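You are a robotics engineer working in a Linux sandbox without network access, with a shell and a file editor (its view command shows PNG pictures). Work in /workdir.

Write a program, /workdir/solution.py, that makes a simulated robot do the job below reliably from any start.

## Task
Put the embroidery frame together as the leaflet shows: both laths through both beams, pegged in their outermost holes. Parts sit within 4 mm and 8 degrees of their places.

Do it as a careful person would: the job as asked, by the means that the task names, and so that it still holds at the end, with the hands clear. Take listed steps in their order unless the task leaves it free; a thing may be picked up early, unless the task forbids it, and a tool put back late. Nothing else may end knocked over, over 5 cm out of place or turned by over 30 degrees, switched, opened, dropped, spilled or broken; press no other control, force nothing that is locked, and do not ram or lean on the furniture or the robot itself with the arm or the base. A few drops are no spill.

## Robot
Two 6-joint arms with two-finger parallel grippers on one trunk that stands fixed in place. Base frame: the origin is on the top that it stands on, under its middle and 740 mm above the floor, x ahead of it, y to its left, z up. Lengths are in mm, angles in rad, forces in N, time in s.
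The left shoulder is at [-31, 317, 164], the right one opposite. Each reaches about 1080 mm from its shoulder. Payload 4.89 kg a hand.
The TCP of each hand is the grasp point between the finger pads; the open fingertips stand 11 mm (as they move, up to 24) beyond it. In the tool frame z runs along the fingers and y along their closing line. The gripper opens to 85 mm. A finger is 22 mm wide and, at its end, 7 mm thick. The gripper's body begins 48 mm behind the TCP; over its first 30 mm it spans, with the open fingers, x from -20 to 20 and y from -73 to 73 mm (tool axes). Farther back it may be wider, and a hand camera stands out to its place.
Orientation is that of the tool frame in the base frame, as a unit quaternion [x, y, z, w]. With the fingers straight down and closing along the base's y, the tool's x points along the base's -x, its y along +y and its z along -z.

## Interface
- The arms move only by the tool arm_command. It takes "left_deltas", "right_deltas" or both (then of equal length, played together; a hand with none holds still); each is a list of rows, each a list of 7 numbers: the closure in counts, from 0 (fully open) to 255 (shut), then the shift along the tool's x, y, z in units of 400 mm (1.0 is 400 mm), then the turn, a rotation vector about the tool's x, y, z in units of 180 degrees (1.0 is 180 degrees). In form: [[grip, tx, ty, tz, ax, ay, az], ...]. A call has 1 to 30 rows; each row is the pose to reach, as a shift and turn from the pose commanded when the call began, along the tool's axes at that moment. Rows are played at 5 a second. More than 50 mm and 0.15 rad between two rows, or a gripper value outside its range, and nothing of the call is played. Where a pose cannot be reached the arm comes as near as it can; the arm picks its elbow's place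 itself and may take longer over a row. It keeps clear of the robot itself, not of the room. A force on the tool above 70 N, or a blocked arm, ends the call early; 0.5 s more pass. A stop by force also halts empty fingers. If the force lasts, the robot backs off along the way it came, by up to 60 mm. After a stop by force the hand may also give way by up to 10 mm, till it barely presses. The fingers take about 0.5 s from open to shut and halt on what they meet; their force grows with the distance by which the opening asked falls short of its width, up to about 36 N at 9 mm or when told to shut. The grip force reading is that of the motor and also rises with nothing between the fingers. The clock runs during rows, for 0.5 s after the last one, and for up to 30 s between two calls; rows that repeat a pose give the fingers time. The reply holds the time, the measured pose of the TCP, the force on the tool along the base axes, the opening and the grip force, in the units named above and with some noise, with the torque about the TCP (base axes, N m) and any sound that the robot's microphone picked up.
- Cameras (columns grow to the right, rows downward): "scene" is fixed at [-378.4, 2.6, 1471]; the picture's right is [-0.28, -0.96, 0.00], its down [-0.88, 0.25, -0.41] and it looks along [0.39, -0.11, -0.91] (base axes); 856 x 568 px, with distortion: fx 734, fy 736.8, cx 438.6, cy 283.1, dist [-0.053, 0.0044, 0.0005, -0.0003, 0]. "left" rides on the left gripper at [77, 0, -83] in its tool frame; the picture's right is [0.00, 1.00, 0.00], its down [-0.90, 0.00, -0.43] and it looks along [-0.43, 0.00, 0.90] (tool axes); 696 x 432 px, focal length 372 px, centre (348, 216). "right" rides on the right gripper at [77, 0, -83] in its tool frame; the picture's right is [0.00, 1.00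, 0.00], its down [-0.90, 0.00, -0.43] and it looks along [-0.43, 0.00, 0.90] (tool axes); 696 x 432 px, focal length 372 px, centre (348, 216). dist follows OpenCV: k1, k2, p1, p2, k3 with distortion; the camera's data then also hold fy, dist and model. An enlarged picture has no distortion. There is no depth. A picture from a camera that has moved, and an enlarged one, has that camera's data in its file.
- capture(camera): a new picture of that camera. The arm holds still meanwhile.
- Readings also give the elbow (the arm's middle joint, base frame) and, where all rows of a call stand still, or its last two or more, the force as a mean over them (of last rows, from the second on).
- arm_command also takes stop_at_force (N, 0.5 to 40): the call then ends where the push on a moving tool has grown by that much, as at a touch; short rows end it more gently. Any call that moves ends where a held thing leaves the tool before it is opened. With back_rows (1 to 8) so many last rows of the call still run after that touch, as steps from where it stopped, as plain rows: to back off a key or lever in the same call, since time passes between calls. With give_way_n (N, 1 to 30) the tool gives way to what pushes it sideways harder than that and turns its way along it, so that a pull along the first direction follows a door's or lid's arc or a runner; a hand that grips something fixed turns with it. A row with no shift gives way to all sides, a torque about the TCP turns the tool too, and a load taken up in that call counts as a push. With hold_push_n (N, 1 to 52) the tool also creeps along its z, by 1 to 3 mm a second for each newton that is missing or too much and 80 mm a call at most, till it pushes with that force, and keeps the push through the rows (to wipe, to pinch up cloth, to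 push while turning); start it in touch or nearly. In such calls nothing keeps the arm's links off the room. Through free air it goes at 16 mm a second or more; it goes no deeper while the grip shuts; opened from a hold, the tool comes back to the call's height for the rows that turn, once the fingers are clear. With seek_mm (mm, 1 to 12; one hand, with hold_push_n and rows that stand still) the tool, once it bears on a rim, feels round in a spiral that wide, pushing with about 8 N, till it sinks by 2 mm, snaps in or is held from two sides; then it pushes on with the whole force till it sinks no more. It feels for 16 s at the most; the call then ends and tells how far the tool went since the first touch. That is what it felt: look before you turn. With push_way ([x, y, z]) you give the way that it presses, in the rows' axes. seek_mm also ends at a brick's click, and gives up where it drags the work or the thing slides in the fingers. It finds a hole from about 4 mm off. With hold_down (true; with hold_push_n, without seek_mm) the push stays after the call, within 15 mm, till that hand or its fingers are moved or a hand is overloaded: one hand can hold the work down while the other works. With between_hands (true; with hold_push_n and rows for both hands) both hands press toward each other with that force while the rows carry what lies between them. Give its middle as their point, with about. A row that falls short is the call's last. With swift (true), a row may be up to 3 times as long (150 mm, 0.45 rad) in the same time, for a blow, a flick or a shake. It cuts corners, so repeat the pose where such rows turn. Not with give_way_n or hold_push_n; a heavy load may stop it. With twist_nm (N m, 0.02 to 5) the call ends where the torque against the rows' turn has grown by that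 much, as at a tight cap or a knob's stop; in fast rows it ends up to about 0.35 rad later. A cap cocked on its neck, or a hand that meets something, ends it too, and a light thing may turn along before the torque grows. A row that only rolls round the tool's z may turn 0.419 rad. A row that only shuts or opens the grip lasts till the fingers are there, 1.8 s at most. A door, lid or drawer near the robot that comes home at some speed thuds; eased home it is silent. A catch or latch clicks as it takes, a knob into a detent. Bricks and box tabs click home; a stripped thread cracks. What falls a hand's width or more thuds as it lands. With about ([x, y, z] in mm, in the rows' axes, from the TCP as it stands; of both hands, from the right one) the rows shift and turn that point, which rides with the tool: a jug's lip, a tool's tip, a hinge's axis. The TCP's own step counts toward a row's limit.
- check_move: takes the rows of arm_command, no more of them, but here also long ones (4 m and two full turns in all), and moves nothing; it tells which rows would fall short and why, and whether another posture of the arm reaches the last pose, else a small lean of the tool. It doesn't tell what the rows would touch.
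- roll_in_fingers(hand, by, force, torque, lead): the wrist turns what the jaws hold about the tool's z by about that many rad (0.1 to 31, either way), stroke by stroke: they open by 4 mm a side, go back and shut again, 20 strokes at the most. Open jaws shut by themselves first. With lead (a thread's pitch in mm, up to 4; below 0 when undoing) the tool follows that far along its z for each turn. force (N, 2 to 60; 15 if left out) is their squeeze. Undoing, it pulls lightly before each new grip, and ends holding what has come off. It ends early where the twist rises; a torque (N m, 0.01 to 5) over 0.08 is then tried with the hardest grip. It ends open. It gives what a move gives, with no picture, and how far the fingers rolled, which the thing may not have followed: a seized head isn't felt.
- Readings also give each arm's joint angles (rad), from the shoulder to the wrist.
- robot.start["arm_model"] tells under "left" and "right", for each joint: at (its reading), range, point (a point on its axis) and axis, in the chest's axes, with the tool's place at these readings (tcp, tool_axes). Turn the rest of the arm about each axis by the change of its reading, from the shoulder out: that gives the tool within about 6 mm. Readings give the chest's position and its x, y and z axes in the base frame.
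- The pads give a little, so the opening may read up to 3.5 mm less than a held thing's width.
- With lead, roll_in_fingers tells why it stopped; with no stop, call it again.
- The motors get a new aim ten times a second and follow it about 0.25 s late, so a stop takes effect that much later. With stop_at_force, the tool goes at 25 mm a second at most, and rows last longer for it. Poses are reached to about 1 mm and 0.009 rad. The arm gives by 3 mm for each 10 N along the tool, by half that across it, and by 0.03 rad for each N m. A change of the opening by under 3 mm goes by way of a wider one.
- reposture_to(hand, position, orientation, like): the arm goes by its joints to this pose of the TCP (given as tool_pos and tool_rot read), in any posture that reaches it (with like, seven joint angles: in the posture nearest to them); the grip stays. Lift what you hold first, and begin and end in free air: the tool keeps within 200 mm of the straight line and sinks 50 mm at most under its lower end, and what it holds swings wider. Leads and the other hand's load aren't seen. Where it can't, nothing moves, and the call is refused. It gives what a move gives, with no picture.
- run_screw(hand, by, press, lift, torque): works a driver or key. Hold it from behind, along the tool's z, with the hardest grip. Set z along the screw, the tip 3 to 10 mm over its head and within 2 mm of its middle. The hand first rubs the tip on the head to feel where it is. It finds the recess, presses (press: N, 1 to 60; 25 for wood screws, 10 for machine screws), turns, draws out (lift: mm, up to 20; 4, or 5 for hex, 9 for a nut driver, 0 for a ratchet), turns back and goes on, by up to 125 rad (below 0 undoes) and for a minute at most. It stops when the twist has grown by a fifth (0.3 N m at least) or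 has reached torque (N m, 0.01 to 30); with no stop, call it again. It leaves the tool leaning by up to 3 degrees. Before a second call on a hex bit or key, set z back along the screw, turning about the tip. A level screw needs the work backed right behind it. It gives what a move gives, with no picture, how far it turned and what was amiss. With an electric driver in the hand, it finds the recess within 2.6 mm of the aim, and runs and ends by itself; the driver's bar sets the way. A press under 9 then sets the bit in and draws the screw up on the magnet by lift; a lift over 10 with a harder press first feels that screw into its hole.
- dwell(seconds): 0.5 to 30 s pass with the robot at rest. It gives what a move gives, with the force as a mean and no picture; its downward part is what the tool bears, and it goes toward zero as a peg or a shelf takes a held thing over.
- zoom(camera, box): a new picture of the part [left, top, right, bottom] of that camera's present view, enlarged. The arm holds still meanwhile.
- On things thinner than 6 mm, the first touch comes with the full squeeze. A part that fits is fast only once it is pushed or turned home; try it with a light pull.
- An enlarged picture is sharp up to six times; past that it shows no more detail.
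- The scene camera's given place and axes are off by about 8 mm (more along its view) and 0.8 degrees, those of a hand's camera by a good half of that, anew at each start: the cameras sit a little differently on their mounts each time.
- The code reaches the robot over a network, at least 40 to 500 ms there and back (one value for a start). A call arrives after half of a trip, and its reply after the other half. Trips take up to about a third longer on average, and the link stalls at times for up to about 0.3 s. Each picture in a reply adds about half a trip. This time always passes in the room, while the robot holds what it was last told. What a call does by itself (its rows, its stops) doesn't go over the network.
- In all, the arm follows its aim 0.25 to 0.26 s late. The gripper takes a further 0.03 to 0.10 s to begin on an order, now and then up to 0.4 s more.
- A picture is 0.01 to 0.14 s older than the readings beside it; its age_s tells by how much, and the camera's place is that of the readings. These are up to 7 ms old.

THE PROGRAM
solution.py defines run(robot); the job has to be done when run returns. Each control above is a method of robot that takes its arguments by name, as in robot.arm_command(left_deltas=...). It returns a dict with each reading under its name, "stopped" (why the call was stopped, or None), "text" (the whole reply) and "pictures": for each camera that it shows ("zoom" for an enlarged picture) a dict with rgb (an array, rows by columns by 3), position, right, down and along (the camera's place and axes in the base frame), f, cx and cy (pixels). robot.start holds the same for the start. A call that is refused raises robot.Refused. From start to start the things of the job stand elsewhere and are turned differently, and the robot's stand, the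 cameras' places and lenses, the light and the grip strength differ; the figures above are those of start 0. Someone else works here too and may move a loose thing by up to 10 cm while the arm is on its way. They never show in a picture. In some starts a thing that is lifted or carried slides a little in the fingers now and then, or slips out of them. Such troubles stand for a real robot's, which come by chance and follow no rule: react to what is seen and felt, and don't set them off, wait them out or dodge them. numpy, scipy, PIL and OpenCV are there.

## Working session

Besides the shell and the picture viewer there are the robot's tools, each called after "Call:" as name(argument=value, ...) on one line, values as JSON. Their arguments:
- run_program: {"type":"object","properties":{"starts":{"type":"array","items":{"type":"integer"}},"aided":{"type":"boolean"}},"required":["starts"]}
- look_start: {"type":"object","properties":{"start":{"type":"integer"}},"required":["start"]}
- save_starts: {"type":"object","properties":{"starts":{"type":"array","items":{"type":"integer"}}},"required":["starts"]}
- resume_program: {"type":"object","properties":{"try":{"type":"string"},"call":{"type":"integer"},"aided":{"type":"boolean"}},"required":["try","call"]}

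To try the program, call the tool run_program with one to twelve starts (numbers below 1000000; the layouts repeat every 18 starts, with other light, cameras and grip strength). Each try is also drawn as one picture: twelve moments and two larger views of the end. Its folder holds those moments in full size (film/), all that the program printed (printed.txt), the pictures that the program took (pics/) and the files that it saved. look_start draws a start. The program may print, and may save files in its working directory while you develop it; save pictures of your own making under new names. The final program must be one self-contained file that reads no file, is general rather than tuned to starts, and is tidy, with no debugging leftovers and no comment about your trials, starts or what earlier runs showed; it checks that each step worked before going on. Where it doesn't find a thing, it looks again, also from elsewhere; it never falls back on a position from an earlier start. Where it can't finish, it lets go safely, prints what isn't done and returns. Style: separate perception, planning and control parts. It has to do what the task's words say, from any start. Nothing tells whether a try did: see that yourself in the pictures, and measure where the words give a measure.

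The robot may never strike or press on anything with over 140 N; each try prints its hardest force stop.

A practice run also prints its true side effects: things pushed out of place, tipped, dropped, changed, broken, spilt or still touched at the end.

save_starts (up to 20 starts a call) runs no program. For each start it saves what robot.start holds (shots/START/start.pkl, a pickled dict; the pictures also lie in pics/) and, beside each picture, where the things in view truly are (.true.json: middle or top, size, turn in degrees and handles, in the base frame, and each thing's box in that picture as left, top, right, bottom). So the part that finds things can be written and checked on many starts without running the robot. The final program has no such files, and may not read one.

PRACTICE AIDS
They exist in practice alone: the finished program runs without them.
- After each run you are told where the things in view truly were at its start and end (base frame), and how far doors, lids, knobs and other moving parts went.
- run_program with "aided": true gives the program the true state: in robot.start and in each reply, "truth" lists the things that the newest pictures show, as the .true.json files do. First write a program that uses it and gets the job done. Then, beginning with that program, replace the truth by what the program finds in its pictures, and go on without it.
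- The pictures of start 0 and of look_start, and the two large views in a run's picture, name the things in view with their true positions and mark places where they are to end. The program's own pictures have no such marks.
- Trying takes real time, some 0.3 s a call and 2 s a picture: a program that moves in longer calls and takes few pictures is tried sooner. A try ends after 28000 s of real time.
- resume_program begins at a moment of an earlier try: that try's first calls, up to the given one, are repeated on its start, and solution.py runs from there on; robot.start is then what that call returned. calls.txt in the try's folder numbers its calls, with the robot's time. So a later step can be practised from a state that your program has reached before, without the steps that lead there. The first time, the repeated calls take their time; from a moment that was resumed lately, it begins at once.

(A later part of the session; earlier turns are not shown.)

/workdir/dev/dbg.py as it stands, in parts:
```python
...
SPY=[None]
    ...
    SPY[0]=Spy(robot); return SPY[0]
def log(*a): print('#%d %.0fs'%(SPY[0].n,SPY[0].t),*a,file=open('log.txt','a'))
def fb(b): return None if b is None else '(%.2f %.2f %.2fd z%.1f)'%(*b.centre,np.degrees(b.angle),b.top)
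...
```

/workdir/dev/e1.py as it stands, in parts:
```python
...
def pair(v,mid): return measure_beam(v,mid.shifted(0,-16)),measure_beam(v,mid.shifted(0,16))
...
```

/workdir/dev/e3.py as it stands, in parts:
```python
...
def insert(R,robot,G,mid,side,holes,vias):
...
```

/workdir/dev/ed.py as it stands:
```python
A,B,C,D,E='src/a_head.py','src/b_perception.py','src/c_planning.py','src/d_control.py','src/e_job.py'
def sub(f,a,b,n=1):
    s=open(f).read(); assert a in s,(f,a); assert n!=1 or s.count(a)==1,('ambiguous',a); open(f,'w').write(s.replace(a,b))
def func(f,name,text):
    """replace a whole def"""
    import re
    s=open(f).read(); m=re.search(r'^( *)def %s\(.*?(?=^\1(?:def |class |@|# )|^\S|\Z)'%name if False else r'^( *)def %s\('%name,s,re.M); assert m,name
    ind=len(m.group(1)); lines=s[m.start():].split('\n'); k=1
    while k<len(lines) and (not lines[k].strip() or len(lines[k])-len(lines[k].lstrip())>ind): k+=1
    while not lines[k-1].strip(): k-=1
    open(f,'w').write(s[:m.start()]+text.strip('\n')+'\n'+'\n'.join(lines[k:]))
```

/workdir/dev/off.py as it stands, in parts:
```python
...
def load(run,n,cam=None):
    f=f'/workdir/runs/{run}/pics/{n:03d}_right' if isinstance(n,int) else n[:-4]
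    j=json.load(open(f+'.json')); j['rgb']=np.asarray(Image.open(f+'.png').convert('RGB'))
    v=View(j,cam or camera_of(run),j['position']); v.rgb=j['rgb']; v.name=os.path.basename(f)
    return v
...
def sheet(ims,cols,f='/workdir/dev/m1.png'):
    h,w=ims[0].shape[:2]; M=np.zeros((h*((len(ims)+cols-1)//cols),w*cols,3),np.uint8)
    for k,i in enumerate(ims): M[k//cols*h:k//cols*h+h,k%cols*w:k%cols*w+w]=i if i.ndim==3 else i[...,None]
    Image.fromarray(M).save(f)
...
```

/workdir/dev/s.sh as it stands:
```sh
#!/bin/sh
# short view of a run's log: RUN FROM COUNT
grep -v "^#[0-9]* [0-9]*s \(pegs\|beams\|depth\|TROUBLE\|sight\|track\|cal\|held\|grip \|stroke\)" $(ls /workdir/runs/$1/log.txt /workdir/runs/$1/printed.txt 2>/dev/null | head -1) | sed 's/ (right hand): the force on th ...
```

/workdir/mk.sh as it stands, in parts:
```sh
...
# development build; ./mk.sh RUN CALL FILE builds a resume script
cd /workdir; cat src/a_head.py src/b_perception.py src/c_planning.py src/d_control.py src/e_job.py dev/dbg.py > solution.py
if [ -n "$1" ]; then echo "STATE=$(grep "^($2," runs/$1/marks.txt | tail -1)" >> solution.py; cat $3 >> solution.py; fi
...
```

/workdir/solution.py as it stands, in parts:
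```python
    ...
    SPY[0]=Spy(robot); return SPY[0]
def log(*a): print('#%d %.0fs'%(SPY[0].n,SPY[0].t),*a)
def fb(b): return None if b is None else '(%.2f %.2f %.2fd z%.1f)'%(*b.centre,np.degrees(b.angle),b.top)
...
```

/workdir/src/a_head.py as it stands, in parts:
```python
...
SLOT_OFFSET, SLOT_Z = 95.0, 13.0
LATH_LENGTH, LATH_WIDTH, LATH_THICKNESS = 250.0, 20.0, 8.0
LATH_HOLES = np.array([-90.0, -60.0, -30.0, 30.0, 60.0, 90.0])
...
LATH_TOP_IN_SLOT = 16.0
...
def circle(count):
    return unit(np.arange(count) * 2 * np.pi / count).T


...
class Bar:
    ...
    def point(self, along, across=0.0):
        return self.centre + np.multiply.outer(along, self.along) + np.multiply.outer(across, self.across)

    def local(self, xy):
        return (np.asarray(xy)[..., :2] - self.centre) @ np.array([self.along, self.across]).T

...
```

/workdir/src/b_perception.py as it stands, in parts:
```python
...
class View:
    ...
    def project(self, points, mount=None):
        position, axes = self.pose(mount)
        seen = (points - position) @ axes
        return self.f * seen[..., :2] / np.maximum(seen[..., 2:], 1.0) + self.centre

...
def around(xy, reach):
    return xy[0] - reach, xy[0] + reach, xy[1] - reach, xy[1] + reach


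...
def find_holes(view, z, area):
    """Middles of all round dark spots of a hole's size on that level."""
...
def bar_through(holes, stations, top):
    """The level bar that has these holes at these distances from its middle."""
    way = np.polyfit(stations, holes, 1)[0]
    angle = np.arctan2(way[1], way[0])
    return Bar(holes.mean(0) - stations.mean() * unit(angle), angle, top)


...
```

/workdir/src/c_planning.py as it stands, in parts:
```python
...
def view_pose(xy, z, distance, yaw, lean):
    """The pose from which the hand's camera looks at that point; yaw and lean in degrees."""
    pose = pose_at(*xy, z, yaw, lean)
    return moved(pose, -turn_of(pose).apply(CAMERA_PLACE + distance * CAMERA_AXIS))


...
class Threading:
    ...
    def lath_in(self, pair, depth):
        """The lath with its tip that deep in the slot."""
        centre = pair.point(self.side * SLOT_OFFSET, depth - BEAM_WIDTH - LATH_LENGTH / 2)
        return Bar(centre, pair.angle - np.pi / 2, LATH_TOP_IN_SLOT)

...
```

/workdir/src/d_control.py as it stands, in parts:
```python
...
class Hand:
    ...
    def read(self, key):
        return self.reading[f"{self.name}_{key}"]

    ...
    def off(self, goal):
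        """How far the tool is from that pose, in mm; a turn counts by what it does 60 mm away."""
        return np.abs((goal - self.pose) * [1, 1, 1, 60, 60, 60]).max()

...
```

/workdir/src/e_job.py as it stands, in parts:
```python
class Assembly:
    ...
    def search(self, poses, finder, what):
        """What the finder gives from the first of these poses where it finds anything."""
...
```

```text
275 532s pegs [array([  27.36, -262.34]), array([  77.11, -264.38]), array([ 127.28, -266.45])] [array([ 176.95, -268.34])] <27 -262 32 y88 t0> <77 -264 32 y88 t0> <127 -266 32 y88 t0> <229 267 24 y-92 t0>
#277 536s beams (135.17 235.05 -0.49d z26.0) (134.45 267.42 -0.37d z26.0) rel [-1.   32.35] <135 235 13 y-90 t0> <134 268 13 y-90 t0>
#279 541s NOT FOUND the lath in its slot [38.20 130.90 78.30 | -90.11 25.42 0.11]
#281 543s NOT FOUND the lath in its slot [38.40 149.90 112.80 | -89.99 15.03 -0.08]
#283 546s NOT FOUND the lath in its slot [38.80 132.10 137.40 | -89.94 25.08 -0.26]
Trouble: cannot find the lath in its slot
#283 546s TROUBLE <135 235 13 y-90 t0> <134 268 13 y-90 t0> <42 174 12 y-179 t1> <231 177 12 y-179 t1> <27 -262 32 y88 t0> <77 -264 32 y88 t0> <127 -266 32 y88 t0> <229 267 24 y-92 t0>
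#286 554s pegs [array([  27.28, -262.29]), array([  77.14, -264.33]), array([ 126.87, -266.39])] [array([ 176.79, -268.33])] <27 -262 32 y88 t0> <77 -264 32 y88 t0> <127 -266 32 y88 t0> <229 267 24 y-92 t0>
#288 558s beams (135.50 234.89 -0.50d z26.0) (134.54 267.26 -0.39d z26.0) rel [-1.23 32.36] <135 235 13 y-90 t0> <134 268 13 y-90 t0>
#290 563s NOT FOUND the lath in its slot [37.30 132.30 78.70 | -90.16 25.40 -0.05]
#292 565s NOT FOUND the lath in its slot [37.80 151.30 113.00 | -90.07 15.21 -0.07]
#294 568s NOT FOUND the lath in its slot [37.80 134.50 138.20 | -90.14 25.32 -0.14]
Trouble: cannot find the lath in its slot
#294 568s TROUBLE <135 235 13 y-90 t0> <134 268 13 y-90 t0> <42 174 12 y-179 t1> <231 177 12 y-179 t1> <27 -262 32 y88 t0> <77 -264 32 y88 t0> <127 -266 32 y88 t0> <229 267 24 y-92 t0>
#297 576s pegs [array([  27.44, -262.22]), array([  77.27, -264.26]), array([ 127.38, -266.02])] [array([ 176.96, -268.22])] <27 -262 32 y88 t0> <77 -264 32 y88 t0> <127 -266 32 y88 t0> <229 267 24 y-92 t0>
#299 580s beams (135.44 234.94 -0.55d z26.0) (134.47 267.42 -0.39d z26.0) rel [-1.29 32.47] <135 235 13 y-90 t0> <134 268 13 y-90 t0>
#301 585s NOT FOUND the lath in its slot [36.60 134.70 77.40 | -90.16 25.07 -0.38]
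#303 587s NOT FOUND the lath in its slot [40.10 150.30 112.60 | -90.19 15.37 -0.38]
#305 590s NOT FOUND the lath in its slot [39.40 134.50 137.00 | -90.35 25.16 0.08]
Trouble: cannot find the lath in its slot
#305 590s TROUBLE <135 235 13 y-90 t0> <134 268 13 y-90 t0> <42 174 12 y-179 t1> <231 177 12 y-179 t1> <27 -262 32 y88 t0> <77 -264 32 y88 t0> <127 -266 32 y88 t0> <229 267 24 y-92 t0>
Not done: peg 2, peg 3, peg 4, the last check

start 25: the program ran to its end; ended at 539 s after 305 calls; force stops 0; side effects: none; picture: runs/049_start25/film.png
truly, at the start (base frame, mm): frame beam middle [124.0, 145.0, 13.0], turned -95.0 degrees; frame beam middle [92.0, 297.0, 13.0], turned -87.0 degrees; frame lath middle [132.0, -162.0, 24.0], turned -91.0 degrees; frame lath middle [131.0, -214.0, 24.0], turned -91.0 degrees; brass peg middle [56.0, -271.0, 32.0], turned 89.0 degrees; brass peg middle [106.0, -272.0, 32.0], turned 89.0 degrees; brass peg middle [156.0, -272.0, 32.0], turned 89.0 degrees; brass peg middle [206.0, -273.0, 32.0], turned 89.0 degrees; frame leaflet middle [389.0, -23.0, 133.0], turned -90.0 degrees; yellow t-shirt middle [322.0, -444.0, 9.0], its own corners (two of the hem, then the upper outer ends) [[388.0, -323.0, 2.0], [381.0, -324.0, 16.0], [459.0, -425.0, 9.0], [468.0, -435.0, 10.0]], the middle of its top edge [226.0, -347.0, 23.0], 32% lying open; lath board middle [131.0, -217.0, 17.0], turned -91.0 degrees
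truly, at the end (base frame, mm): frame beam middle [146.0, 110.0, 13.0], turned -88.0 degrees; frame beam middle [139.0, 290.0, 13.0], turned -88.0 degrees; frame lath middle [48.0, 197.0, 13.0], turned -178.0 degrees; frame lath middle [237.0, 204.0, 13.0], turned -178.0 degrees; brass peg middle [51.0, 106.0, 24.0], turned -31.0 degrees; brass peg middle [240.0, 114.0, 24.0], turned -91.0 degrees; brass peg middle [44.0, 287.0, 24.0], turned -29.0 degrees; brass peg middle [234.0, 293.0, 24.0], turned -90.0 degrees; frame leaflet middle [389.0, -23.0, 133.0], turned -90.0 degrees; pink scarf middle [345.0, 508.0, 18.0], its own corners [[384.0, 483.0, 1.0], [445.0, 590.0, 1.0], [250.0, 601.0, 1.0], [215.0, 441.0, 1.0]], 37% lying open
 hole [240.53 112.88] [240.78 113.57] tip [240.62  91.94  41.9 ] <56 -271 32 y89 t0> <241 91 63 y-91 t0> <44 287 24 y-29 t0> <234 294 24 y-89 t0>
#254 456s STOP right [240.60 105.60 55.30 | -90.02 29.92 0.09] for [240.47 105.85 51.26 | -90.00 29.92 0.00] 7 (right hand): the force on the tool changed by as much as [ 0.2 -0.2  0.2]
#254 456s    in [-0.01 -0.24  0.1 ] [ 0.2 -0.2  0.2]
#259 466s STOP right [240.80 110.90 71.10 | -90.00 30.00 -0.00] for [240.71 111.07 65.15 | -90.00 30.00 0.00] 7 (right hand): the force on the tool changed by as much as [ 0.4 -0.7  1.7]
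#259 466s proud -0.011404610069646992 [ 0.4 -0.7  1.7] <56 -271 32 y89 t0> <240 112 23 y-91 t0> <44 287 24 y-29 t0> <234 293 24 y-90 t0>
#260 467s MARK 8
#263 475s pegs [array([  55.67, -271.04])] [array([ 105.54, -271.79]), array([ 155.63, -272.38]), array([ 205.62, -273.02])] <56 -271 32 y89 t0> <240 112 24 y-91 t0> <44 287 24 y-29 t0> <234 293 24 y-90 t0>
#265 479s beams (145.75 110.27 1.47d z26.0) (138.87 290.37 1.98d z26.0) rel [ -2.25 180.22] <146 110 13 y-89 t0> <139 290 13 y-88 t0>
#271 486s held (145.77 110.29 1.34d z26.0) (145.75 110.27 1.47d z26.0)
#278 494s beams (145.43 110.32 2.04d z26.0) (139.03 290.08 2.01d z26.0) rel [ -0.01 179.87] <145 110 13 y-88 t0> <139 290 13 y-88 t0>
#287 513s hole None [ 50.49 106.95] tip [68.86 97.06 42.03] <69 97 63 y-31 t0> <240 114 24 y-91 t0> <44 287 24 y-29 t0> <234 293 24 y-90 t0>
#291 520s STOP right [56.60 103.40 55.90 | -30.23 29.77 -0.00] for [56.42 103.18 51.65 | -30.02 29.98 0.12] 6 (right hand): the force on the tool changed by as much as [0.5 0.1 0.8]
#291 520s    in [ 0.65 -0.36  0.47] [0.5 0.1 0.8]
#296 529s STOP right [52.20 106.00 71.20 | -29.74 29.85 0.01] for [52.63 105.79 65.09 | -29.99 29.99 0.00] 7 (right hand): the force on the tool changed by as much as [-0.5 -1.1  1.7]
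#296 529s proud 0.08859538993036153 [-0.5 -1.1  1.7] <51 106 23 y-31 t0> <240 114 24 y-91 t0> <44 287 24 y-29 t0> <234 293 24 y-90 t0>
#297 530s MARK 9
#300 534s beams (145.66 110.12 2.10d z26.0) (138.89 290.08 2.01d z26.0) rel [ -0.17 180.09] <146 110 13 y-88 t0> <139 290 13 y-88 t0>
#302 536s corners [None, None, None, None] [array([233.83, 293.41]), array([ 43.95, 286.75]), array([240.6, 113.6]), array([ 50.72, 106.63])]
#304 537s corners [array([233.33, 292.73]), array([ 44.66, 286.32]), array([240.01, 113.96]), array([ 51.3, 106.3])] [array([233.83, 293.41]), array([ 43.95, 286.75]), array([240.6, 113.6]), array([ 50.72, 106.63])]
The frame is put together.

start 27: the program ran to its end; ended at 681 s after 320 calls; force stops 0; side effects: none; picture: runs/049_start27/film.png
truly, at the start (base frame, mm): frame beam middle [99.0, 138.0, 13.0], turned -95.0 degrees; frame beam middle [92.0, 261.0, 13.0], turned -63.0 degrees; frame lath middle [108.0, -161.0, 24.0], turned -92.0 degrees; frame lath middle [106.0, -213.0, 24.0], turned -92.0 degrees; brass peg middle [29.0, -268.0, 32.0], turned 88.0 degrees; brass peg middle [79.0, -270.0, 32.0], turned 88.0 degrees; brass peg middle [129.0, -271.0, 32.0], turned 88.0 degrees; brass peg middle [179.0, -273.0, 32.0], turned 88.0 degrees; frame leaflet middle [408.0, 32.0, 133.0], turned -90.0 degrees; yellow t-shirt middle [322.0, -444.0, 9.0], its own corners (two of the hem, then the upper outer ends) [[388.0, -323.0, 2.0], [381.0, -324.0, 16.0], [459.0, -425.0, 9.0], [468.0, -435.0, 10.0]], the middle of its top edge [226.0, -347.0, 23.0], 32% lying open; lath board middle [106.0, -216.0, 17.0], turned -92.0 degrees
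truly, at the end (base frame, mm): frame beam middle [138.0, 110.0, 13.0], turned -90.0 degrees; frame beam middle [136.0, 290.0, 13.0], turned -90.0 degrees; frame lath middle [42.0, 200.0, 13.0], turned -180.0 degrees; frame lath middle [232.0, 201.0, 13.0], turned -179.0 degrees; brass peg middle [42.0, 110.0, 24.0], turned -32.0 degrees; brass peg middle [233.0, 111.0, 24.0], turned -93.0 degrees; brass peg middle [42.0, 290.0, 24.0], turned -33.0 degrees; brass peg middle [231.0, 290.0, 24.0], turned -92.0 degrees; frame leaflet middle [408.0, 32.0, 133.0], turned -90.0 degrees; pink scarf middle [345.0, 508.0, 18.0], its own corners [[384.0, 483.0, 1.0], [445.0, 590.0, 1.0], [250.0, 601.0, 1.0], [215.0, 441.0, 1.0]], 37% lying open
1d z26.0) (136.85 109.28 0.29d z26.0)
#261 554s beams (136.76 110.26 0.57d z26.0) (136.30 290.17 0.06d z26.0) rel [  1.32 179.9 ] <137 110 13 y-89 t0> <136 290 13 y-90 t0>
#270 578s hole [232.59 110.45] [231.75 111.2 ] tip [230.26  88.58  40.42] <29 -268 32 y88 t0> <230 88 62 y-93 t0> <42 290 24 y-33 t0> <231 290 24 y-92 t0>
#276 590s STOP right [233.00 105.10 55.10 | -90.13 30.16 -0.13] for [232.26 104.34 50.84 | -89.96 30.06 0.15] 7 (right hand): the force on the tool changed by as much as [ 0.3  0.2 -0.3]
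#276 590s    in [ 0.54  0.83 -0.09] [ 0.3  0.2 -0.3]
#283 604s STOP right [232.00 107.60 71.10 | -90.29 29.74 0.16] for [231.15 107.24 65.67 | -89.92 29.66 0.31] 7 (right hand): the force on the tool changed by as much as [-0.2  0.2  0.5]
#283 604s proud -0.011404610069646992 [-0.2  0.2  0.5] <29 -268 32 y88 t0> <233 111 23 y-93 t0> <42 290 24 y-33 t0> <231 290 24 y-92 t0>
#284 606s MARK 8
#287 614s pegs [array([  29.5 , -267.42])] [array([  78.79, -269.52]), array([ 128.79, -271.31]), array([ 178.6 , -273.18])] <29 -268 32 y88 t0> <233 111 24 y-93 t0> <42 290 24 y-33 t0> <231 290 24 y-92 t0>
#289 619s beams (137.62 110.28 0.43d z26.0) (136.48 290.42 0.09d z26.0) rel [  0.23 180.14] <138 110 13 y-90 t0> <136 290 13 y-90 t0>
#300 645s hole [ 42.39 109.39] [ 42.62 109.56] tip [62.69 99.95 41.58] <62 100 63 y-32 t0> <233 111 24 y-93 t0> <42 290 24 y-33 t0> <231 290 24 y-92 t0>
#306 656s STOP right [48.60 106.80 54.70 | -30.34 29.66 -0.00] for [48.49 106.12 50.50 | -30.34 29.72 0.47] 7 (right hand): the force on the tool changed by as much as [-0.4 -0.1 -0.3]
#306 656s    in [0.65 0.67 0.19] [-0.4 -0.1 -0.3]
#311 667s STOP right [44.80 109.30 71.00 | -30.09 29.78 -0.53] for [44.60 108.24 65.11 | -30.00 29.99 -0.03] 7 (right hand): the force on the tool changed by as much as [ 0.6 -0.1 -0.1]
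#311 667s proud -0.11140461006964131 [ 0.6 -0.1 -0.1] <42 110 23 y-32 t0> <233 111 24 y-93 t0> <42 290 24 y-33 t0> <231 290 24 y-92 t0>
#312 669s MARK 9
#315 673s beams (137.48 110.30 0.30d z26.0) (136.23 290.30 0.07d z26.0) rel [ -0.33 180.  ] <138 110 13 y-90 t0> <136 290 13 y-90 t0>
#317 676s corners [None, None, None, None] [array([231.23, 290.42]), array([ 41.23, 290.18]), array([232.48, 110.8 ]), array([ 42.48, 109.81])]
#319 678s corners [array([230.76, 289.65]), array([ 41.92, 289.49]), array([232.38, 111.48]), array([ 42.45, 110.12])] [array([231.23, 290.42]), array([ 41.23, 290.18]), array([232.48, 110.8 ]), array([ 42.48, 109.81])]
The frame is put together.

start 29: the program ran to its end; ended at 836 s after 441 calls; force stops 0; side effects: none; picture: runs/049_start29/film.png
truly, at the start (base frame, mm): frame beam middle [93.0, 120.0, 13.0], turned -81.0 degrees; frame beam middle [89.0, 283.0, 13.0], turned -67.0 degrees; frame lath middle [108.0, -160.0, 24.0], turned -90.0 degrees; frame lath middle [108.0, -212.0, 24.0], turned -90.0 degrees; brass peg middle [33.0, -270.0, 32.0], turned 90.0 degrees; brass peg middle [83.0, -270.0, 32.0], turned 90.0 degrees; brass peg middle [133.0, -270.0, 32.0], turned 90.0 degrees; brass peg middle [183.0, -270.0, 32.0], turned 90.0 degrees; frame leaflet middle [394.0, 62.0, 133.0], turned -98.0 degrees; yellow t-shirt middle [322.0, -444.0, 9.0], its own corners (two of the hem, then the upper outer ends) [[388.0, -323.0, 2.0], [381.0, -324.0, 16.0], [459.0, -425.0, 9.0], [468.0, -435.0, 10.0]], the middle of its top edge [226.0, -347.0, 23.0], 32% lying open
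truly, at the end (base frame, mm): frame beam middle [132.0, 113.0, 13.0], turned -91.0 degrees; frame beam middle [136.0, 292.0, 13.0], turned -91.0 degrees; frame lath middle [39.0, 204.0, 13.0], turned 179.0 degrees; frame lath middle [229.0, 201.0, 13.0], turned 179.0 degrees; brass peg middle [37.0, 114.0, 24.0], turned -31.0 degrees; brass peg middle [227.0, 111.0, 24.0], turned -134.0 degrees; brass peg middle [41.0, 294.0, 24.0], turned -33.0 degrees; brass peg middle [231.0, 291.0, 24.0], turned -92.0 degrees; frame leaflet middle [394.0, 62.0, 133.0], turned -98.0 degrees; pink scarf middle [345.0, 508.0, 18.0], its own corners [[384.0, 483.0, 1.0], [445.0, 590.0, 1.0], [250.0, 601.0, 1.0], [215.0, 441.0, 1.0]], 37% lying open
41 293 24 y-33 t0> <231 289 24 y-92 t0>
#386 723s beams (133.09 112.21 -1.19d z26.0) (136.42 291.97 -1.23d z26.0) rel [ -0.4  179.79] <133 112 13 y-91 t0> <136 292 13 y-91 t0>
#397 748s hole [227.28 110.28] [228.07 110.24] tip [226.02  86.94  41.21] <33 -270 32 y90 t0> <226 87 62 y-134 t0> <41 293 24 y-33 t0> <231 289 24 y-92 t0>
#402 758s STOP right [226.90 104.90 54.80 | -89.95 30.51 -0.18] for [228.20 104.44 50.76 | -89.95 30.63 -0.17] 7 (right hand): the force on the tool changed by as much as [-0.9 -0.2  0.6]
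#402 758s    in [-0.24  1.06  0.01] [-0.9 -0.2  0.6]
#408 769s STOP right [227.30 108.10 71.10 | -90.00 29.84 -0.00] for [229.08 106.88 64.96 | -90.00 30.15 0.00] 8 (right hand): the force on the tool changed by as much as [0.5 0.1 0.7]
#408 769s proud -0.011404610069646992 [0.5 0.1 0.7] <33 -270 32 y90 t0> <227 111 23 y-134 t0> <41 293 24 y-33 t0> <231 291 24 y-92 t0>
#409 771s MARK 8
#412 779s pegs [array([  32.98, -270.25])] [array([  82.9 , -270.56]), array([ 133.04, -270.93]), array([ 182.94, -271.09])] <33 -270 32 y90 t0> <227 111 24 y-134 t0> <41 293 24 y-33 t0> <231 291 24 y-92 t0>
#414 784s beams (131.90 112.74 -0.99d z26.0) (136.39 292.16 -1.16d z26.0) rel [  1.4  179.48] <132 113 13 y-91 t0> <136 292 13 y-91 t0>
#424 806s hole [ 36.89 113.43] [ 36.91 114.37] tip [ 55.16 102.74  42.09] <55 103 64 y-31 t0> <227 111 24 y-134 t0> <41 293 24 y-33 t0> <231 291 24 y-92 t0>
#427 814s STOP right [43.10 110.60 54.80 | -30.02 30.27 -0.05] for [43.73 110.83 51.26 | -29.94 30.20 -0.23] 7 (right hand): the force on the tool changed by as much as [1.1 0.5 0.7]
#427 814s    in [0.23 0.67 0.12] [1.1 0.5 0.7]
#432 824s STOP right [38.80 112.50 71.10 | -30.06 30.35 0.11] for [39.07 113.09 64.99 | -30.00 30.02 0.01] 7 (right hand): the force on the tool changed by as much as [0.7 0.8 0.5]
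#432 824s proud -0.011404610069646992 [0.7 0.8 0.5] <37 114 23 y-31 t0> <227 111 24 y-134 t0> <41 294 24 y-33 t0> <231 291 24 y-92 t0>
#433 826s MARK 9
#436 830s beams (131.82 112.78 -1.01d z26.0) (136.40 292.04 -1.18d z26.0) rel [  1.43 179.32] <132 113 13 y-91 t0> <136 292 13 y-91 t0>
#438 832s corners [None, None, None, None] [array([231.38, 290.08]), array([ 41.42, 294.  ]), array([226.81, 111.11]), array([ 36.84, 114.45])]
#440 834s corners [array([231.36, 290.51]), array([ 41.14, 294.25]), array([227.21, 110.97]), array([ 36.01, 113.62])] [array([231.38, 290.08]), array([ 41.42, 294.  ]), array([226.81, 111.11]), array([ 36.84, 114.45])]
The frame is put together.
```

```bash
cd /workdir; python - <<'E'
import sys; sys.path.insert(0,'dev')
from ed import *
sub('dev/dbg.py',"def log(*a): print('#%d %.0fs'%(SPY[0].n,SPY[0].t),*a)","def log(*a): print('#%d %.0fs'%(SPY[0].n,SPY[0].t),*a,file=open('log.txt','a'))")
E
sed -i 's#/workdir/runs/$1/printed.txt#$(ls /workdir/runs/$1/log.txt /workdir/runs/$1/printed.txt 2>/dev/null | head -1)#' dev/s.sh
cat dev/off.py; for s in 6 23; do dev/s.sh 049_start$s 150 24 170; done; dev/s.sh 049_start19 290 14 200; ls runs/049_start6/pics | tail -22 | tr '\n' ' '
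```

```text
"""offline views from a run's saved pictures"""
import json,glob,numpy as np,cv2,os
from PIL import Image
exec(''.join(open('/workdir/src/'+f).read() for f in ('a_head.py','b_perception.py','c_planning.py')))
np.set_printoptions(precision=2,suppress=True,linewidth=200)
def log(*a): print("   ",*a)
def camera_of(run):
    for line in open(f'/workdir/runs/{run}/marks.txt').read().split('\n')[::-1]:
        if line:
            st=eval(line)[2]; c=st['right'][1]['camera']
            if c:
                cam=object.__new__(Camera); vars(cam).update({k:np.array(v[1]) for k,v in c[1].items()}); cam.from_tool=np.zeros(3); return cam
def load(run,n,cam=None):
    f=f'/workdir/runs/{run}/pics/{n:03d}_right' if isinstance(n,int) else n[:-4]
    j=json.load(open(f+'.json')); j['rgb']=np.asarray(Image.open(f+'.png').convert('RGB'))
    v=View(j,cam or camera_of(run),j['position']); v.rgb=j['rgb']; v.name=os.path.basename(f)
    return v
def fb(b): return None if b is None else '(%.2f %.2f %.2fd z%.1f)'%(*b.centre,np.degrees(b.angle),b.top)
def sheet(ims,cols,f='/workdir/dev/m1.png'):
    h,w=ims[0].shape[:2]; M=np.zeros((h*((len(ims)+cols-1)//cols),w*cols,3),np.uint8)
    for k,i in enumerate(ims): M[k//cols*h:k//cols*h+h,k%cols*w:k%cols*w+w]=i if i.ndim==3 else i[...,None]
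    Image.fromarray(M).save(f)
def crop(v,p,r=22,n=110,ch=None):
    c=v.project(np.array(p,float)); s=v.pixels_per_mm(np.array(p,float))*r
    g=np.stack(np.meshgrid(np.linspace(-s,s,n),np.linspace(-s,s,n)),-1)+c
    return cv2.remap(v.rgb if ch is None else np.clip(ch,0,255).astype(np.uint8),g[...,0].astype(np.float32),g[...,1].astype(np.float32),cv2.INTER_CUBIC)
#154 244s enter 0.3 True 41.60044289122653 11.837482246550888 [-2.6 -2.5 -3.1]
#168 262s STOP right [43.50 128.80 33.20 | -79.80 25.63 0.51] for [41.49 144.46 33.84 | -79.54 25.77 0.23] [-1.4 -1. -0.6]
#188 286s MARK 4
#196 309s OFF left [4.30 8.80 1.50 | -1.13 -0.00 0.32]
#197 310s MARK 5
#215 350s hole [232.83 266.16] [233.19 266.87] tip [235.4 246.28 43.3 ] <235 246 65 y-94 t0>
#221 359s in [-1.33 -0.54 -0.28] [-0.2 -0.8 4.2]
#227 370s STOP right [233.10 263.50 71.10 | -89.98 29.92 -0.09] for [233.02 263.37 64.64 | -90.02 30.08 0.09] 7 [-0.9 -0.4 -0.3]
#227 370s proud -0.011404610069646992 [-0.9 -0.4 -0.3] <231 265 23 y-94 t0>
#228 371s MARK 6
#233 383s NOT FOUND both beams [220.90 252.20 162.50 | 0.00 24.96 -0.00]
#237 389s NOT FOUND the lath in its slot [39.60 135.60 77.70 | -91.23 24.99 -0.06]
#239 391s NOT FOUND the lath in its slot [40.30 152.10 111.50 | -91.13 15.03 -0.10]
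#241 393s NOT FOUND the lath in its slot [39.50 135.20 138.00 | -91.18 24.81 0.09]
Trouble: cannot find the lath in its slot
#248 408s NOT FOUND the lath in its slot [38.40 135.20 76.80 | -91.17 25.24 0.01]
#250 410s NOT FOUND the lath in its slot [39.50 153.00 111.90 | -91.13 15.03 -0.10]
#252 412s NOT FOUND the lath in its slot [37.30 136.80 138.70 | -91.29 24.91 0.20]
Trouble: cannot find the lath in its slot
#257 423s NOT FOUND both beams [219.40 250.70 163.50 | 0.05 25.07 -0.25]
#261 429s NOT FOUND the lath in its slot [40.40 135.40 78.70 | -91.10 24.99 0.08]
#263 431s NOT FOUND the lath in its slot [39.10 151.10 111.80 | -90.97 14.87 -0.12]
#265 433s NOT FOUND the lath in its slot [38.20 135.30 139.10 | -90.97 25.16 -0.12]
Trouble: cannot find the lath in its slot
#174 331s STOP right [41.50 144.20 27.10 | -79.86 28.01 -0.10] for [40.70 149.55 27.59 | -80.08 27.97 -0.13] [0.6 1.2 0.4]
#174 331s enter 0.3 False 36.868365095614216 11.884617079341107 [0.6 1.2 0.4]
#181 341s STOP right [46.80 111.00 29.40 | -79.78 28.11 -0.05] for [45.36 120.15 30.41 | -80.42 28.23 0.11] [ 0.8 -0.2 -0.5]
#181 341s enter 1.5 False 3.3170986220896985 14.28462545318991 [ 0.8 -0.2 -0.5]
#189 352s enter -0.9 True 42.332179909779875 13.060761752622936 [-0.9 -0.8 -1.2]
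#207 378s MARK 4
#215 404s OFF left [0.80 10.90 -0.40 | -0.97 -0.17 0.48]
#216 405s MARK 5
#232 446s hole [229.7 266.43] [230.92 266.01] tip [228.02 245.25 39.7 ] <228 245 61 y-92 t0>
#235 451s STOP right [231.10 258.10 78.10 | -89.82 30.00 -0.05] for [231.06 259.28 51.44 | -90.17 30.00 0.05] [-0.3 -0.9 0.3]
#235 451s in [ 1.42 -1.99 23.7 ] [-0.3 -0.9 0.3]
#238 456s STOP right [230.10 258.50 77.90 | -89.82 30.00 -0.05] for [229.66 258.05 50.48 | -89.99 30.00 -0.00] [ 0.4 -0.9 0. ]
#238 456s in [ 0.42 -1.59 23.5 ] [ 0.4 -0.9 0. ]
#242 465s STOP right [229.20 262.10 54.40 | -89.73 30.18 -0.07] for [230.02 262.56 49.92 | -90.17 30.00 0.05] 7 [ 0. -0.8 0.5]
#242 465s in [-0.47 2.18 0.02] [ 0. -0.8 0.5]
#249 478s STOP right [231.50 264.60 71.00 | -90.07 30.25 -0.07] for [231.93 264.28 65.33 | -90.53 29.66 0.14] 8 [0.2 0. 0.3]
#249 478s proud -0.11140461006964131 [0.2 0. 0.3] <229 267 23 y-92 t0>
#250 479s MARK 6
#257 497s NOT FOUND the lath in its slot [37.70 133.10 77.00 | -90.22 25.66 -0.12]
#259 499s NOT FOUND the lath in its slot [37.90 149.80 111.20 | -90.23 15.61 -0.13]
#261 502s NOT FOUND the lath in its slot [36.20 133.10 137.30 | -90.26 25.50 0.06]
Trouble: cannot find the lath in its slot
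#268 519s NOT FOUND the lath in its slot [41.00 133.60 78.30 | -90.24 25.58 -0.03]
#270 521s NOT FOUND the lath in its slot [38.60 150.10 110.70 | -90.07 15.53 -0.07]
#305 614s fallen [-75.98 -38.65] None <15 20 8 y130 t90> <226 109 24 y-90 t0> <42 294 24 y-32 t0> <232 288 24 y-92 t0>
Trouble: cannot find the missing peg
#319 650s proud -6.711404610069636 [-0.5 0.5 0.6] <15 20 8 y130 t90> <226 109 24 y-90 t0> <42 294 24 y-32 t0> <232 288 24 y-92 t0>
#346 694s fallen [-77.17 225.34] None <15 20 8 y130 t90> <226 109 24 y-90 t0> <42 294 24 y-32 t0> <232 288 24 y-92 t0>
Trouble: cannot find the missing peg
#359 722s proud -6.711404610069636 [-0.1 -0.4 -0.6] <15 20 8 y130 t90> <226 109 24 y-90 t0> <42 294 24 y-32 t0> <232 288 24 y-92 t0>
#382 755s fallen [-76.18 238.46] None <15 20 8 y130 t90> <226 109 24 y-90 t0> <42 294 24 y-32 t0> <232 288 24 y-92 t0>
#392 759s fallen [-75.99 -41.37] None <15 20 8 y130 t90> <226 109 24 y-90 t0> <42 294 24 y-32 t0> <232 288 24 y-92 t0>
Trouble: cannot find the missing peg
#406 795s proud -6.611404610069641 [ 0.5 -0.2 0. ] <15 20 8 y130 t90> <226 109 24 y-90 t0> <42 294 24 y-32 t0> <232 288 24 y-92 t0>
#428 821s fallen [-76.17 -44.22] None <15 20 8 y130 t90> <226 109 24 y-90 t0> <42 294 24 y-32 t0> <232 288 24 y-92 t0>
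Trouble: cannot find the missing peg
Not done: peg 4, the last check
320_right.json 320_right.png 324_right.json 324_right.png 326_right.json 326_right.png 328_right.json 328_right.png 330_right.json 330_right.png 332_right.json 332_right.png 335_right.json 335_right.png 337_right.json 337_right.png 340_right.json 340_right.png 342_right.json 342_right.png 344_right.json 344_right.png 
```

```bash
cd /workdir; cat > dev/t1.py <<'E'
exec(open('/workdir/dev/off.py').read())
ims=[]
for run in ('049_start6','049_start23'):
    fs=sorted(glob.glob(f'/workdir/runs/{run}/pics/*_right.png'))[-3:]
    for f in fs:
        v=load(run,f); ims.append(v.rgb)
sheet(ims,3)
E
python dev/t1.py; ls runs/049_start6/pics | wc -l; sed -n 285,306p runs/049_start19/calls.txt | cut -c1-150; grep -n "^#2[89][0-9]\|^#30[0-5]\|Trouble" runs/049_start19/printed.txt | head -20 | cut -c1-230
```

```text
144
285 591.7 s arm_command
286 594.5 s arm_command
287 594.8 s capture
288 597.2 s arm_command
289 597.5 s capture
290 599.9 s arm_command
291 600.2 s capture
292 604.3 s arm_command
293 604.6 s capture
294 607.2 s arm_command
295 607.5 s capture
296 614.1 s arm_command
297 614.4 s capture
298 614.9 s check_move
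299 615.1 s check_move
300 615.4 s check_move
301 615.7 s check_move
302 616.0 s check_move
303 616.3 s check_move
304 616.6 s check_move
305 616.9 s check_move
306 622.0 s arm_command
9:Trouble: the right fingers are 0 mm apart, not 32 mm
67:Trouble: stopped in row 11 (right hand): the held thing left the tool; the commanded pose is now the measured one
71:#283 588s proud -5.611404610069641 [-0.2 -0.5 -0.2] <15 20 8 y130 t90> <226 109 24 y-90 t0> <42 294 24 y-32 t0> <232 288 24 y-92 t0>
72:#305 614s fallen [-75.98 -38.65] None <15 20 8 y130 t90> <226 109 24 y-90 t0> <42 294 24 y-32 t0> <232 288 24 y-92 t0>
73:Trouble: cannot find the missing peg
79:Trouble: cannot find the missing peg
86:Trouble: cannot find the missing peg
92:Trouble: cannot find the missing peg
```

View /workdir/dev/m1.png

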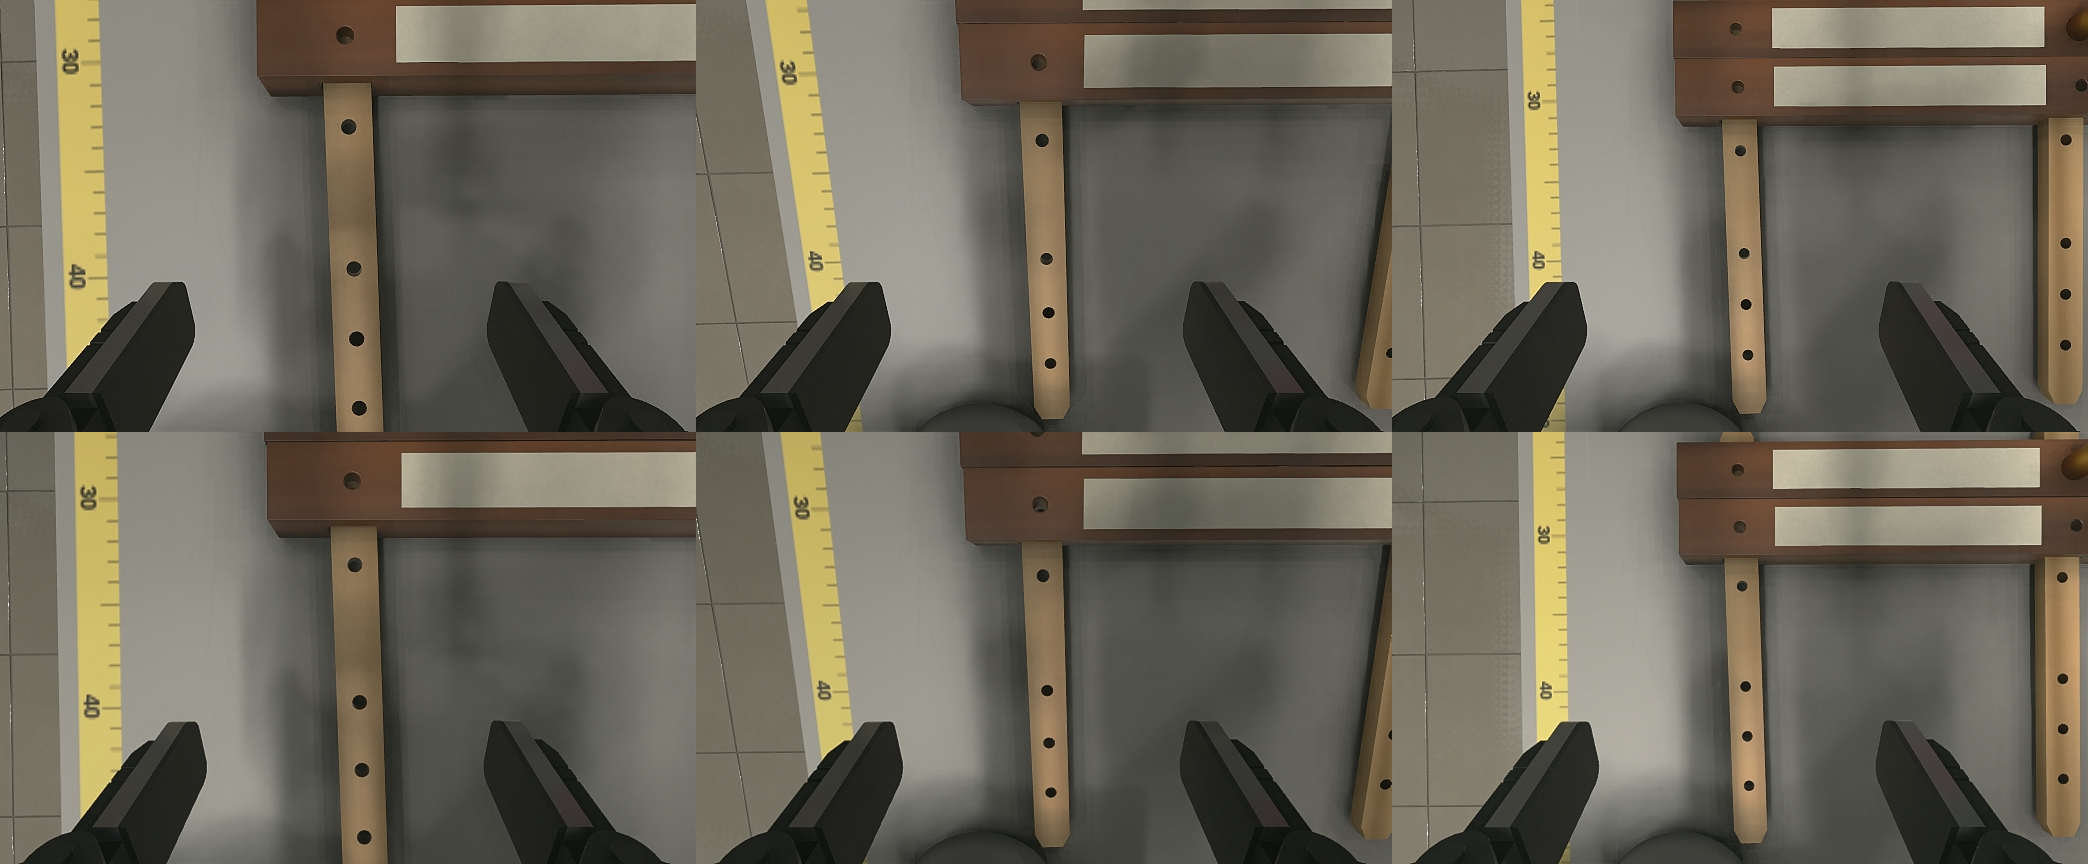

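```bash
cd /workdir; python - <<'E'
import sys; sys.path.insert(0,'dev')
from ed import *
func(B,'measure_lath','''
def measure_lath(view, guess, stations):
    """The lath near the guess, by its holes at these distances from its middle; None unless three of them show."""
    holes = find_holes(view, guess.top, around(guess.centre, LATH_LENGTH / 2))
    along, across = guess.local(holes).T
    offsets = np.abs(along[:, None] - stations)
    near = (offsets.min(1) < 14) & (np.abs(across) < 14)
    if near.sum() < 3:
        return None
    return bar_through(holes[near], stations[offsets.argmin(1)[near]], guess.top)
''')
func(E,'sight_lath','''
    def sight_lath(self, threading, depth):
        """The lath that is about so deep in its slot."""
        guess, outside = threading.lath_in(self.pair, depth), LATH_HOLES[LATH_HOLES + LATH_LENGTH / 2 > depth + 8]
        spot, yaw = self.pair.point(threading.side * SLOT_OFFSET, -85), np.degrees(self.pair.angle) - 90
        poses = [view_pose(spot, LATH_TOP_IN_SLOT, away, yaw, lean) for away, lean in ((170, 25), (200, 15), (230, 25))]
        return self.search(poses, lambda view: measure_lath(view, guess, outside), "the lath in its slot")
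''')
E
sed -n 62,72p runs/049_start19/printed.txt | cut -c1-260; sed -n 268,281p runs/049_start19/calls.txt; ls runs/049_start19/ runs/049_start19/film; ls runs/049_start19/pics | grep png | tail -75 | tr '\n' ' '
```

```text
#261 538s proud -0.011404610069646992 [ 0.2 -1.1  0.4] <33 -270 32 y90 t0> <226 109 23 y-90 t0> <42 294 24 y-32 t0> <232 288 24 y-92 t0>
#262 540s MARK 8
#265 548s pegs [array([  33.15, -269.71])] [array([  82.89, -269.74]), array([ 133.02, -269.74]), array([ 183.03, -269.61])] <33 -270 32 y90 t0> <226 109 24 y-90 t0> <42 294 24 y-32 t0> <232 288 24 y-92 t0>
#267 553s beams (131.11 111.61 -1.59d z26.0) (136.90 291.73 -1.80d z26.0) rel [  0.79 180.21] <131 111 13 y-92 t0> <137 291 13 y-92 t0>
#273 568s STOP right [165.50 -122.10 94.80 | 83.26 30.31 0.06] for [81.25 82.23 95.30 | -30.00 29.92 0.00] 1 (right hand): the held thing left the tool; the commanded [ 0.9 -0.4 -0.5]
Trouble: stopped in row 11 (right hand): the held thing left the tool; the commanded pose is now the measured one
#273 568s TROUBLE <131 111 13 y-92 t0> <137 291 13 y-92 t0> <39 203 13 y178 t0> <229 198 13 y178 t0> <66 -39 8 y-50 t90> <226 109 24 y-90 t0> <42 294 24 y-32 t0> <232 288 24 y-92 t0>
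#277 573s pegs [] [array([  32.75, -269.75]), array([  82.9 , -269.66]), array([ 133.11, -269.68]), array([ 183.15, -269.51])] <15 20 8 y130 t90> <226 109 24 y-90 t0> <42 294 24 y-32 t0> <232 288 24 y-92 t0>
#279 578s beams (131.02 111.39 -1.61d z26.0) (136.86 291.50 -1.82d z26.0) rel [  0.78 180.2 ] <131 111 13 y-92 t0> <137 291 13 y-92 t0>
#283 588s proud -5.611404610069641 [-0.2 -0.5 -0.2] <15 20 8 y130 t90> <226 109 24 y-90 t0> <42 294 24 y-32 t0> <232 288 24 y-92 t0>
#305 614s fallen [-75.98 -38.65] None <15 20 8 y130 t90> <226 109 24 y-90 t0> <42 294 24 y-32 t0> <232 288 24 y-92 t0>
268 555.1 s arm_command
269 559.3 s arm_command
270 561.4 s arm_command
271 563.2 s arm_command
272 565.4 s arm_command
273 568.3 s arm_command
274 569.5 s arm_command
275 571.3 s arm_command
276 573.3 s arm_command
277 573.6 s capture
278 577.8 s arm_command
279 578.1 s capture
280 580.3 s arm_command
281 582.7 s arm_command
runs/049_start19/:
calls.txt
film
film.png
marks.txt
pics
printed.txt
solution.py

runs/049_start19/film:
00_0s.png
01_41s.png
02_69s.png
03_110s.png
04_158s.png
05_199s.png
06_281s.png
07_351s.png
08_488s.png
09_675s.png
10_751s.png
11_839s.png
112_right.png 114_right.png 127_right.png 141_right.png 143_right.png 153_right.png 155_right.png 168_right.png 182_right.png 194_right.png 196_right.png 198_right.png 208_right.png 225_right.png 227_right.png 229_right.png 240_right.png 255_right.png 257_right.png 268_right.png 274_right.png 283_right.png 293_right.png 309_right.png 311_right.png 322_right.png 324_right.png 332_right.png 334_right.png 336_right.png 339_right.png 341_right.png 343_right.png 353_right.png 355_right.png 357_right.png 361_right.png 363_right.png 370_right.png 372_right.png 374_right.png 376_right.png 378_right.png 381_right.png 383_right.png 387_right.png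 390_right.png 394_right.png 396_right.png 398_right.png 401_right.png 404_right.png 412_right.png 414_right.png 416_right.png 418_right.png 420_right.png 424_right.png 428_right.png 432_right.png 434_right.png 444_right.png 446_right.png 448_right.png 451_right.png 453_right.png 461_right.png 463_right.png 465_right.png 467_right.png 469_right.png 471_right.png 481_right.png 484_right.png 486_right.png 
```

```bash
cd /workdir; cat > dev/t1.py <<'E'
exec(open('/workdir/dev/off.py').read())
ims=[]
run='049_start19'
for n in (332,334,336,339,341,343,353,355,357):
    v=load(run,n); im=v.rgb.copy(); p=v.project(np.array([15,20,8.]))
    cv2.circle(im,tuple(int(x) for x in p),22,(255,0,0),1); ims.append(im)
sheet(ims,3)
im=Image.open('dev/m1.png'); im.resize((1560,968)).save('dev/m1.png')
E
python dev/t1.py
```

```text
(no output)
```

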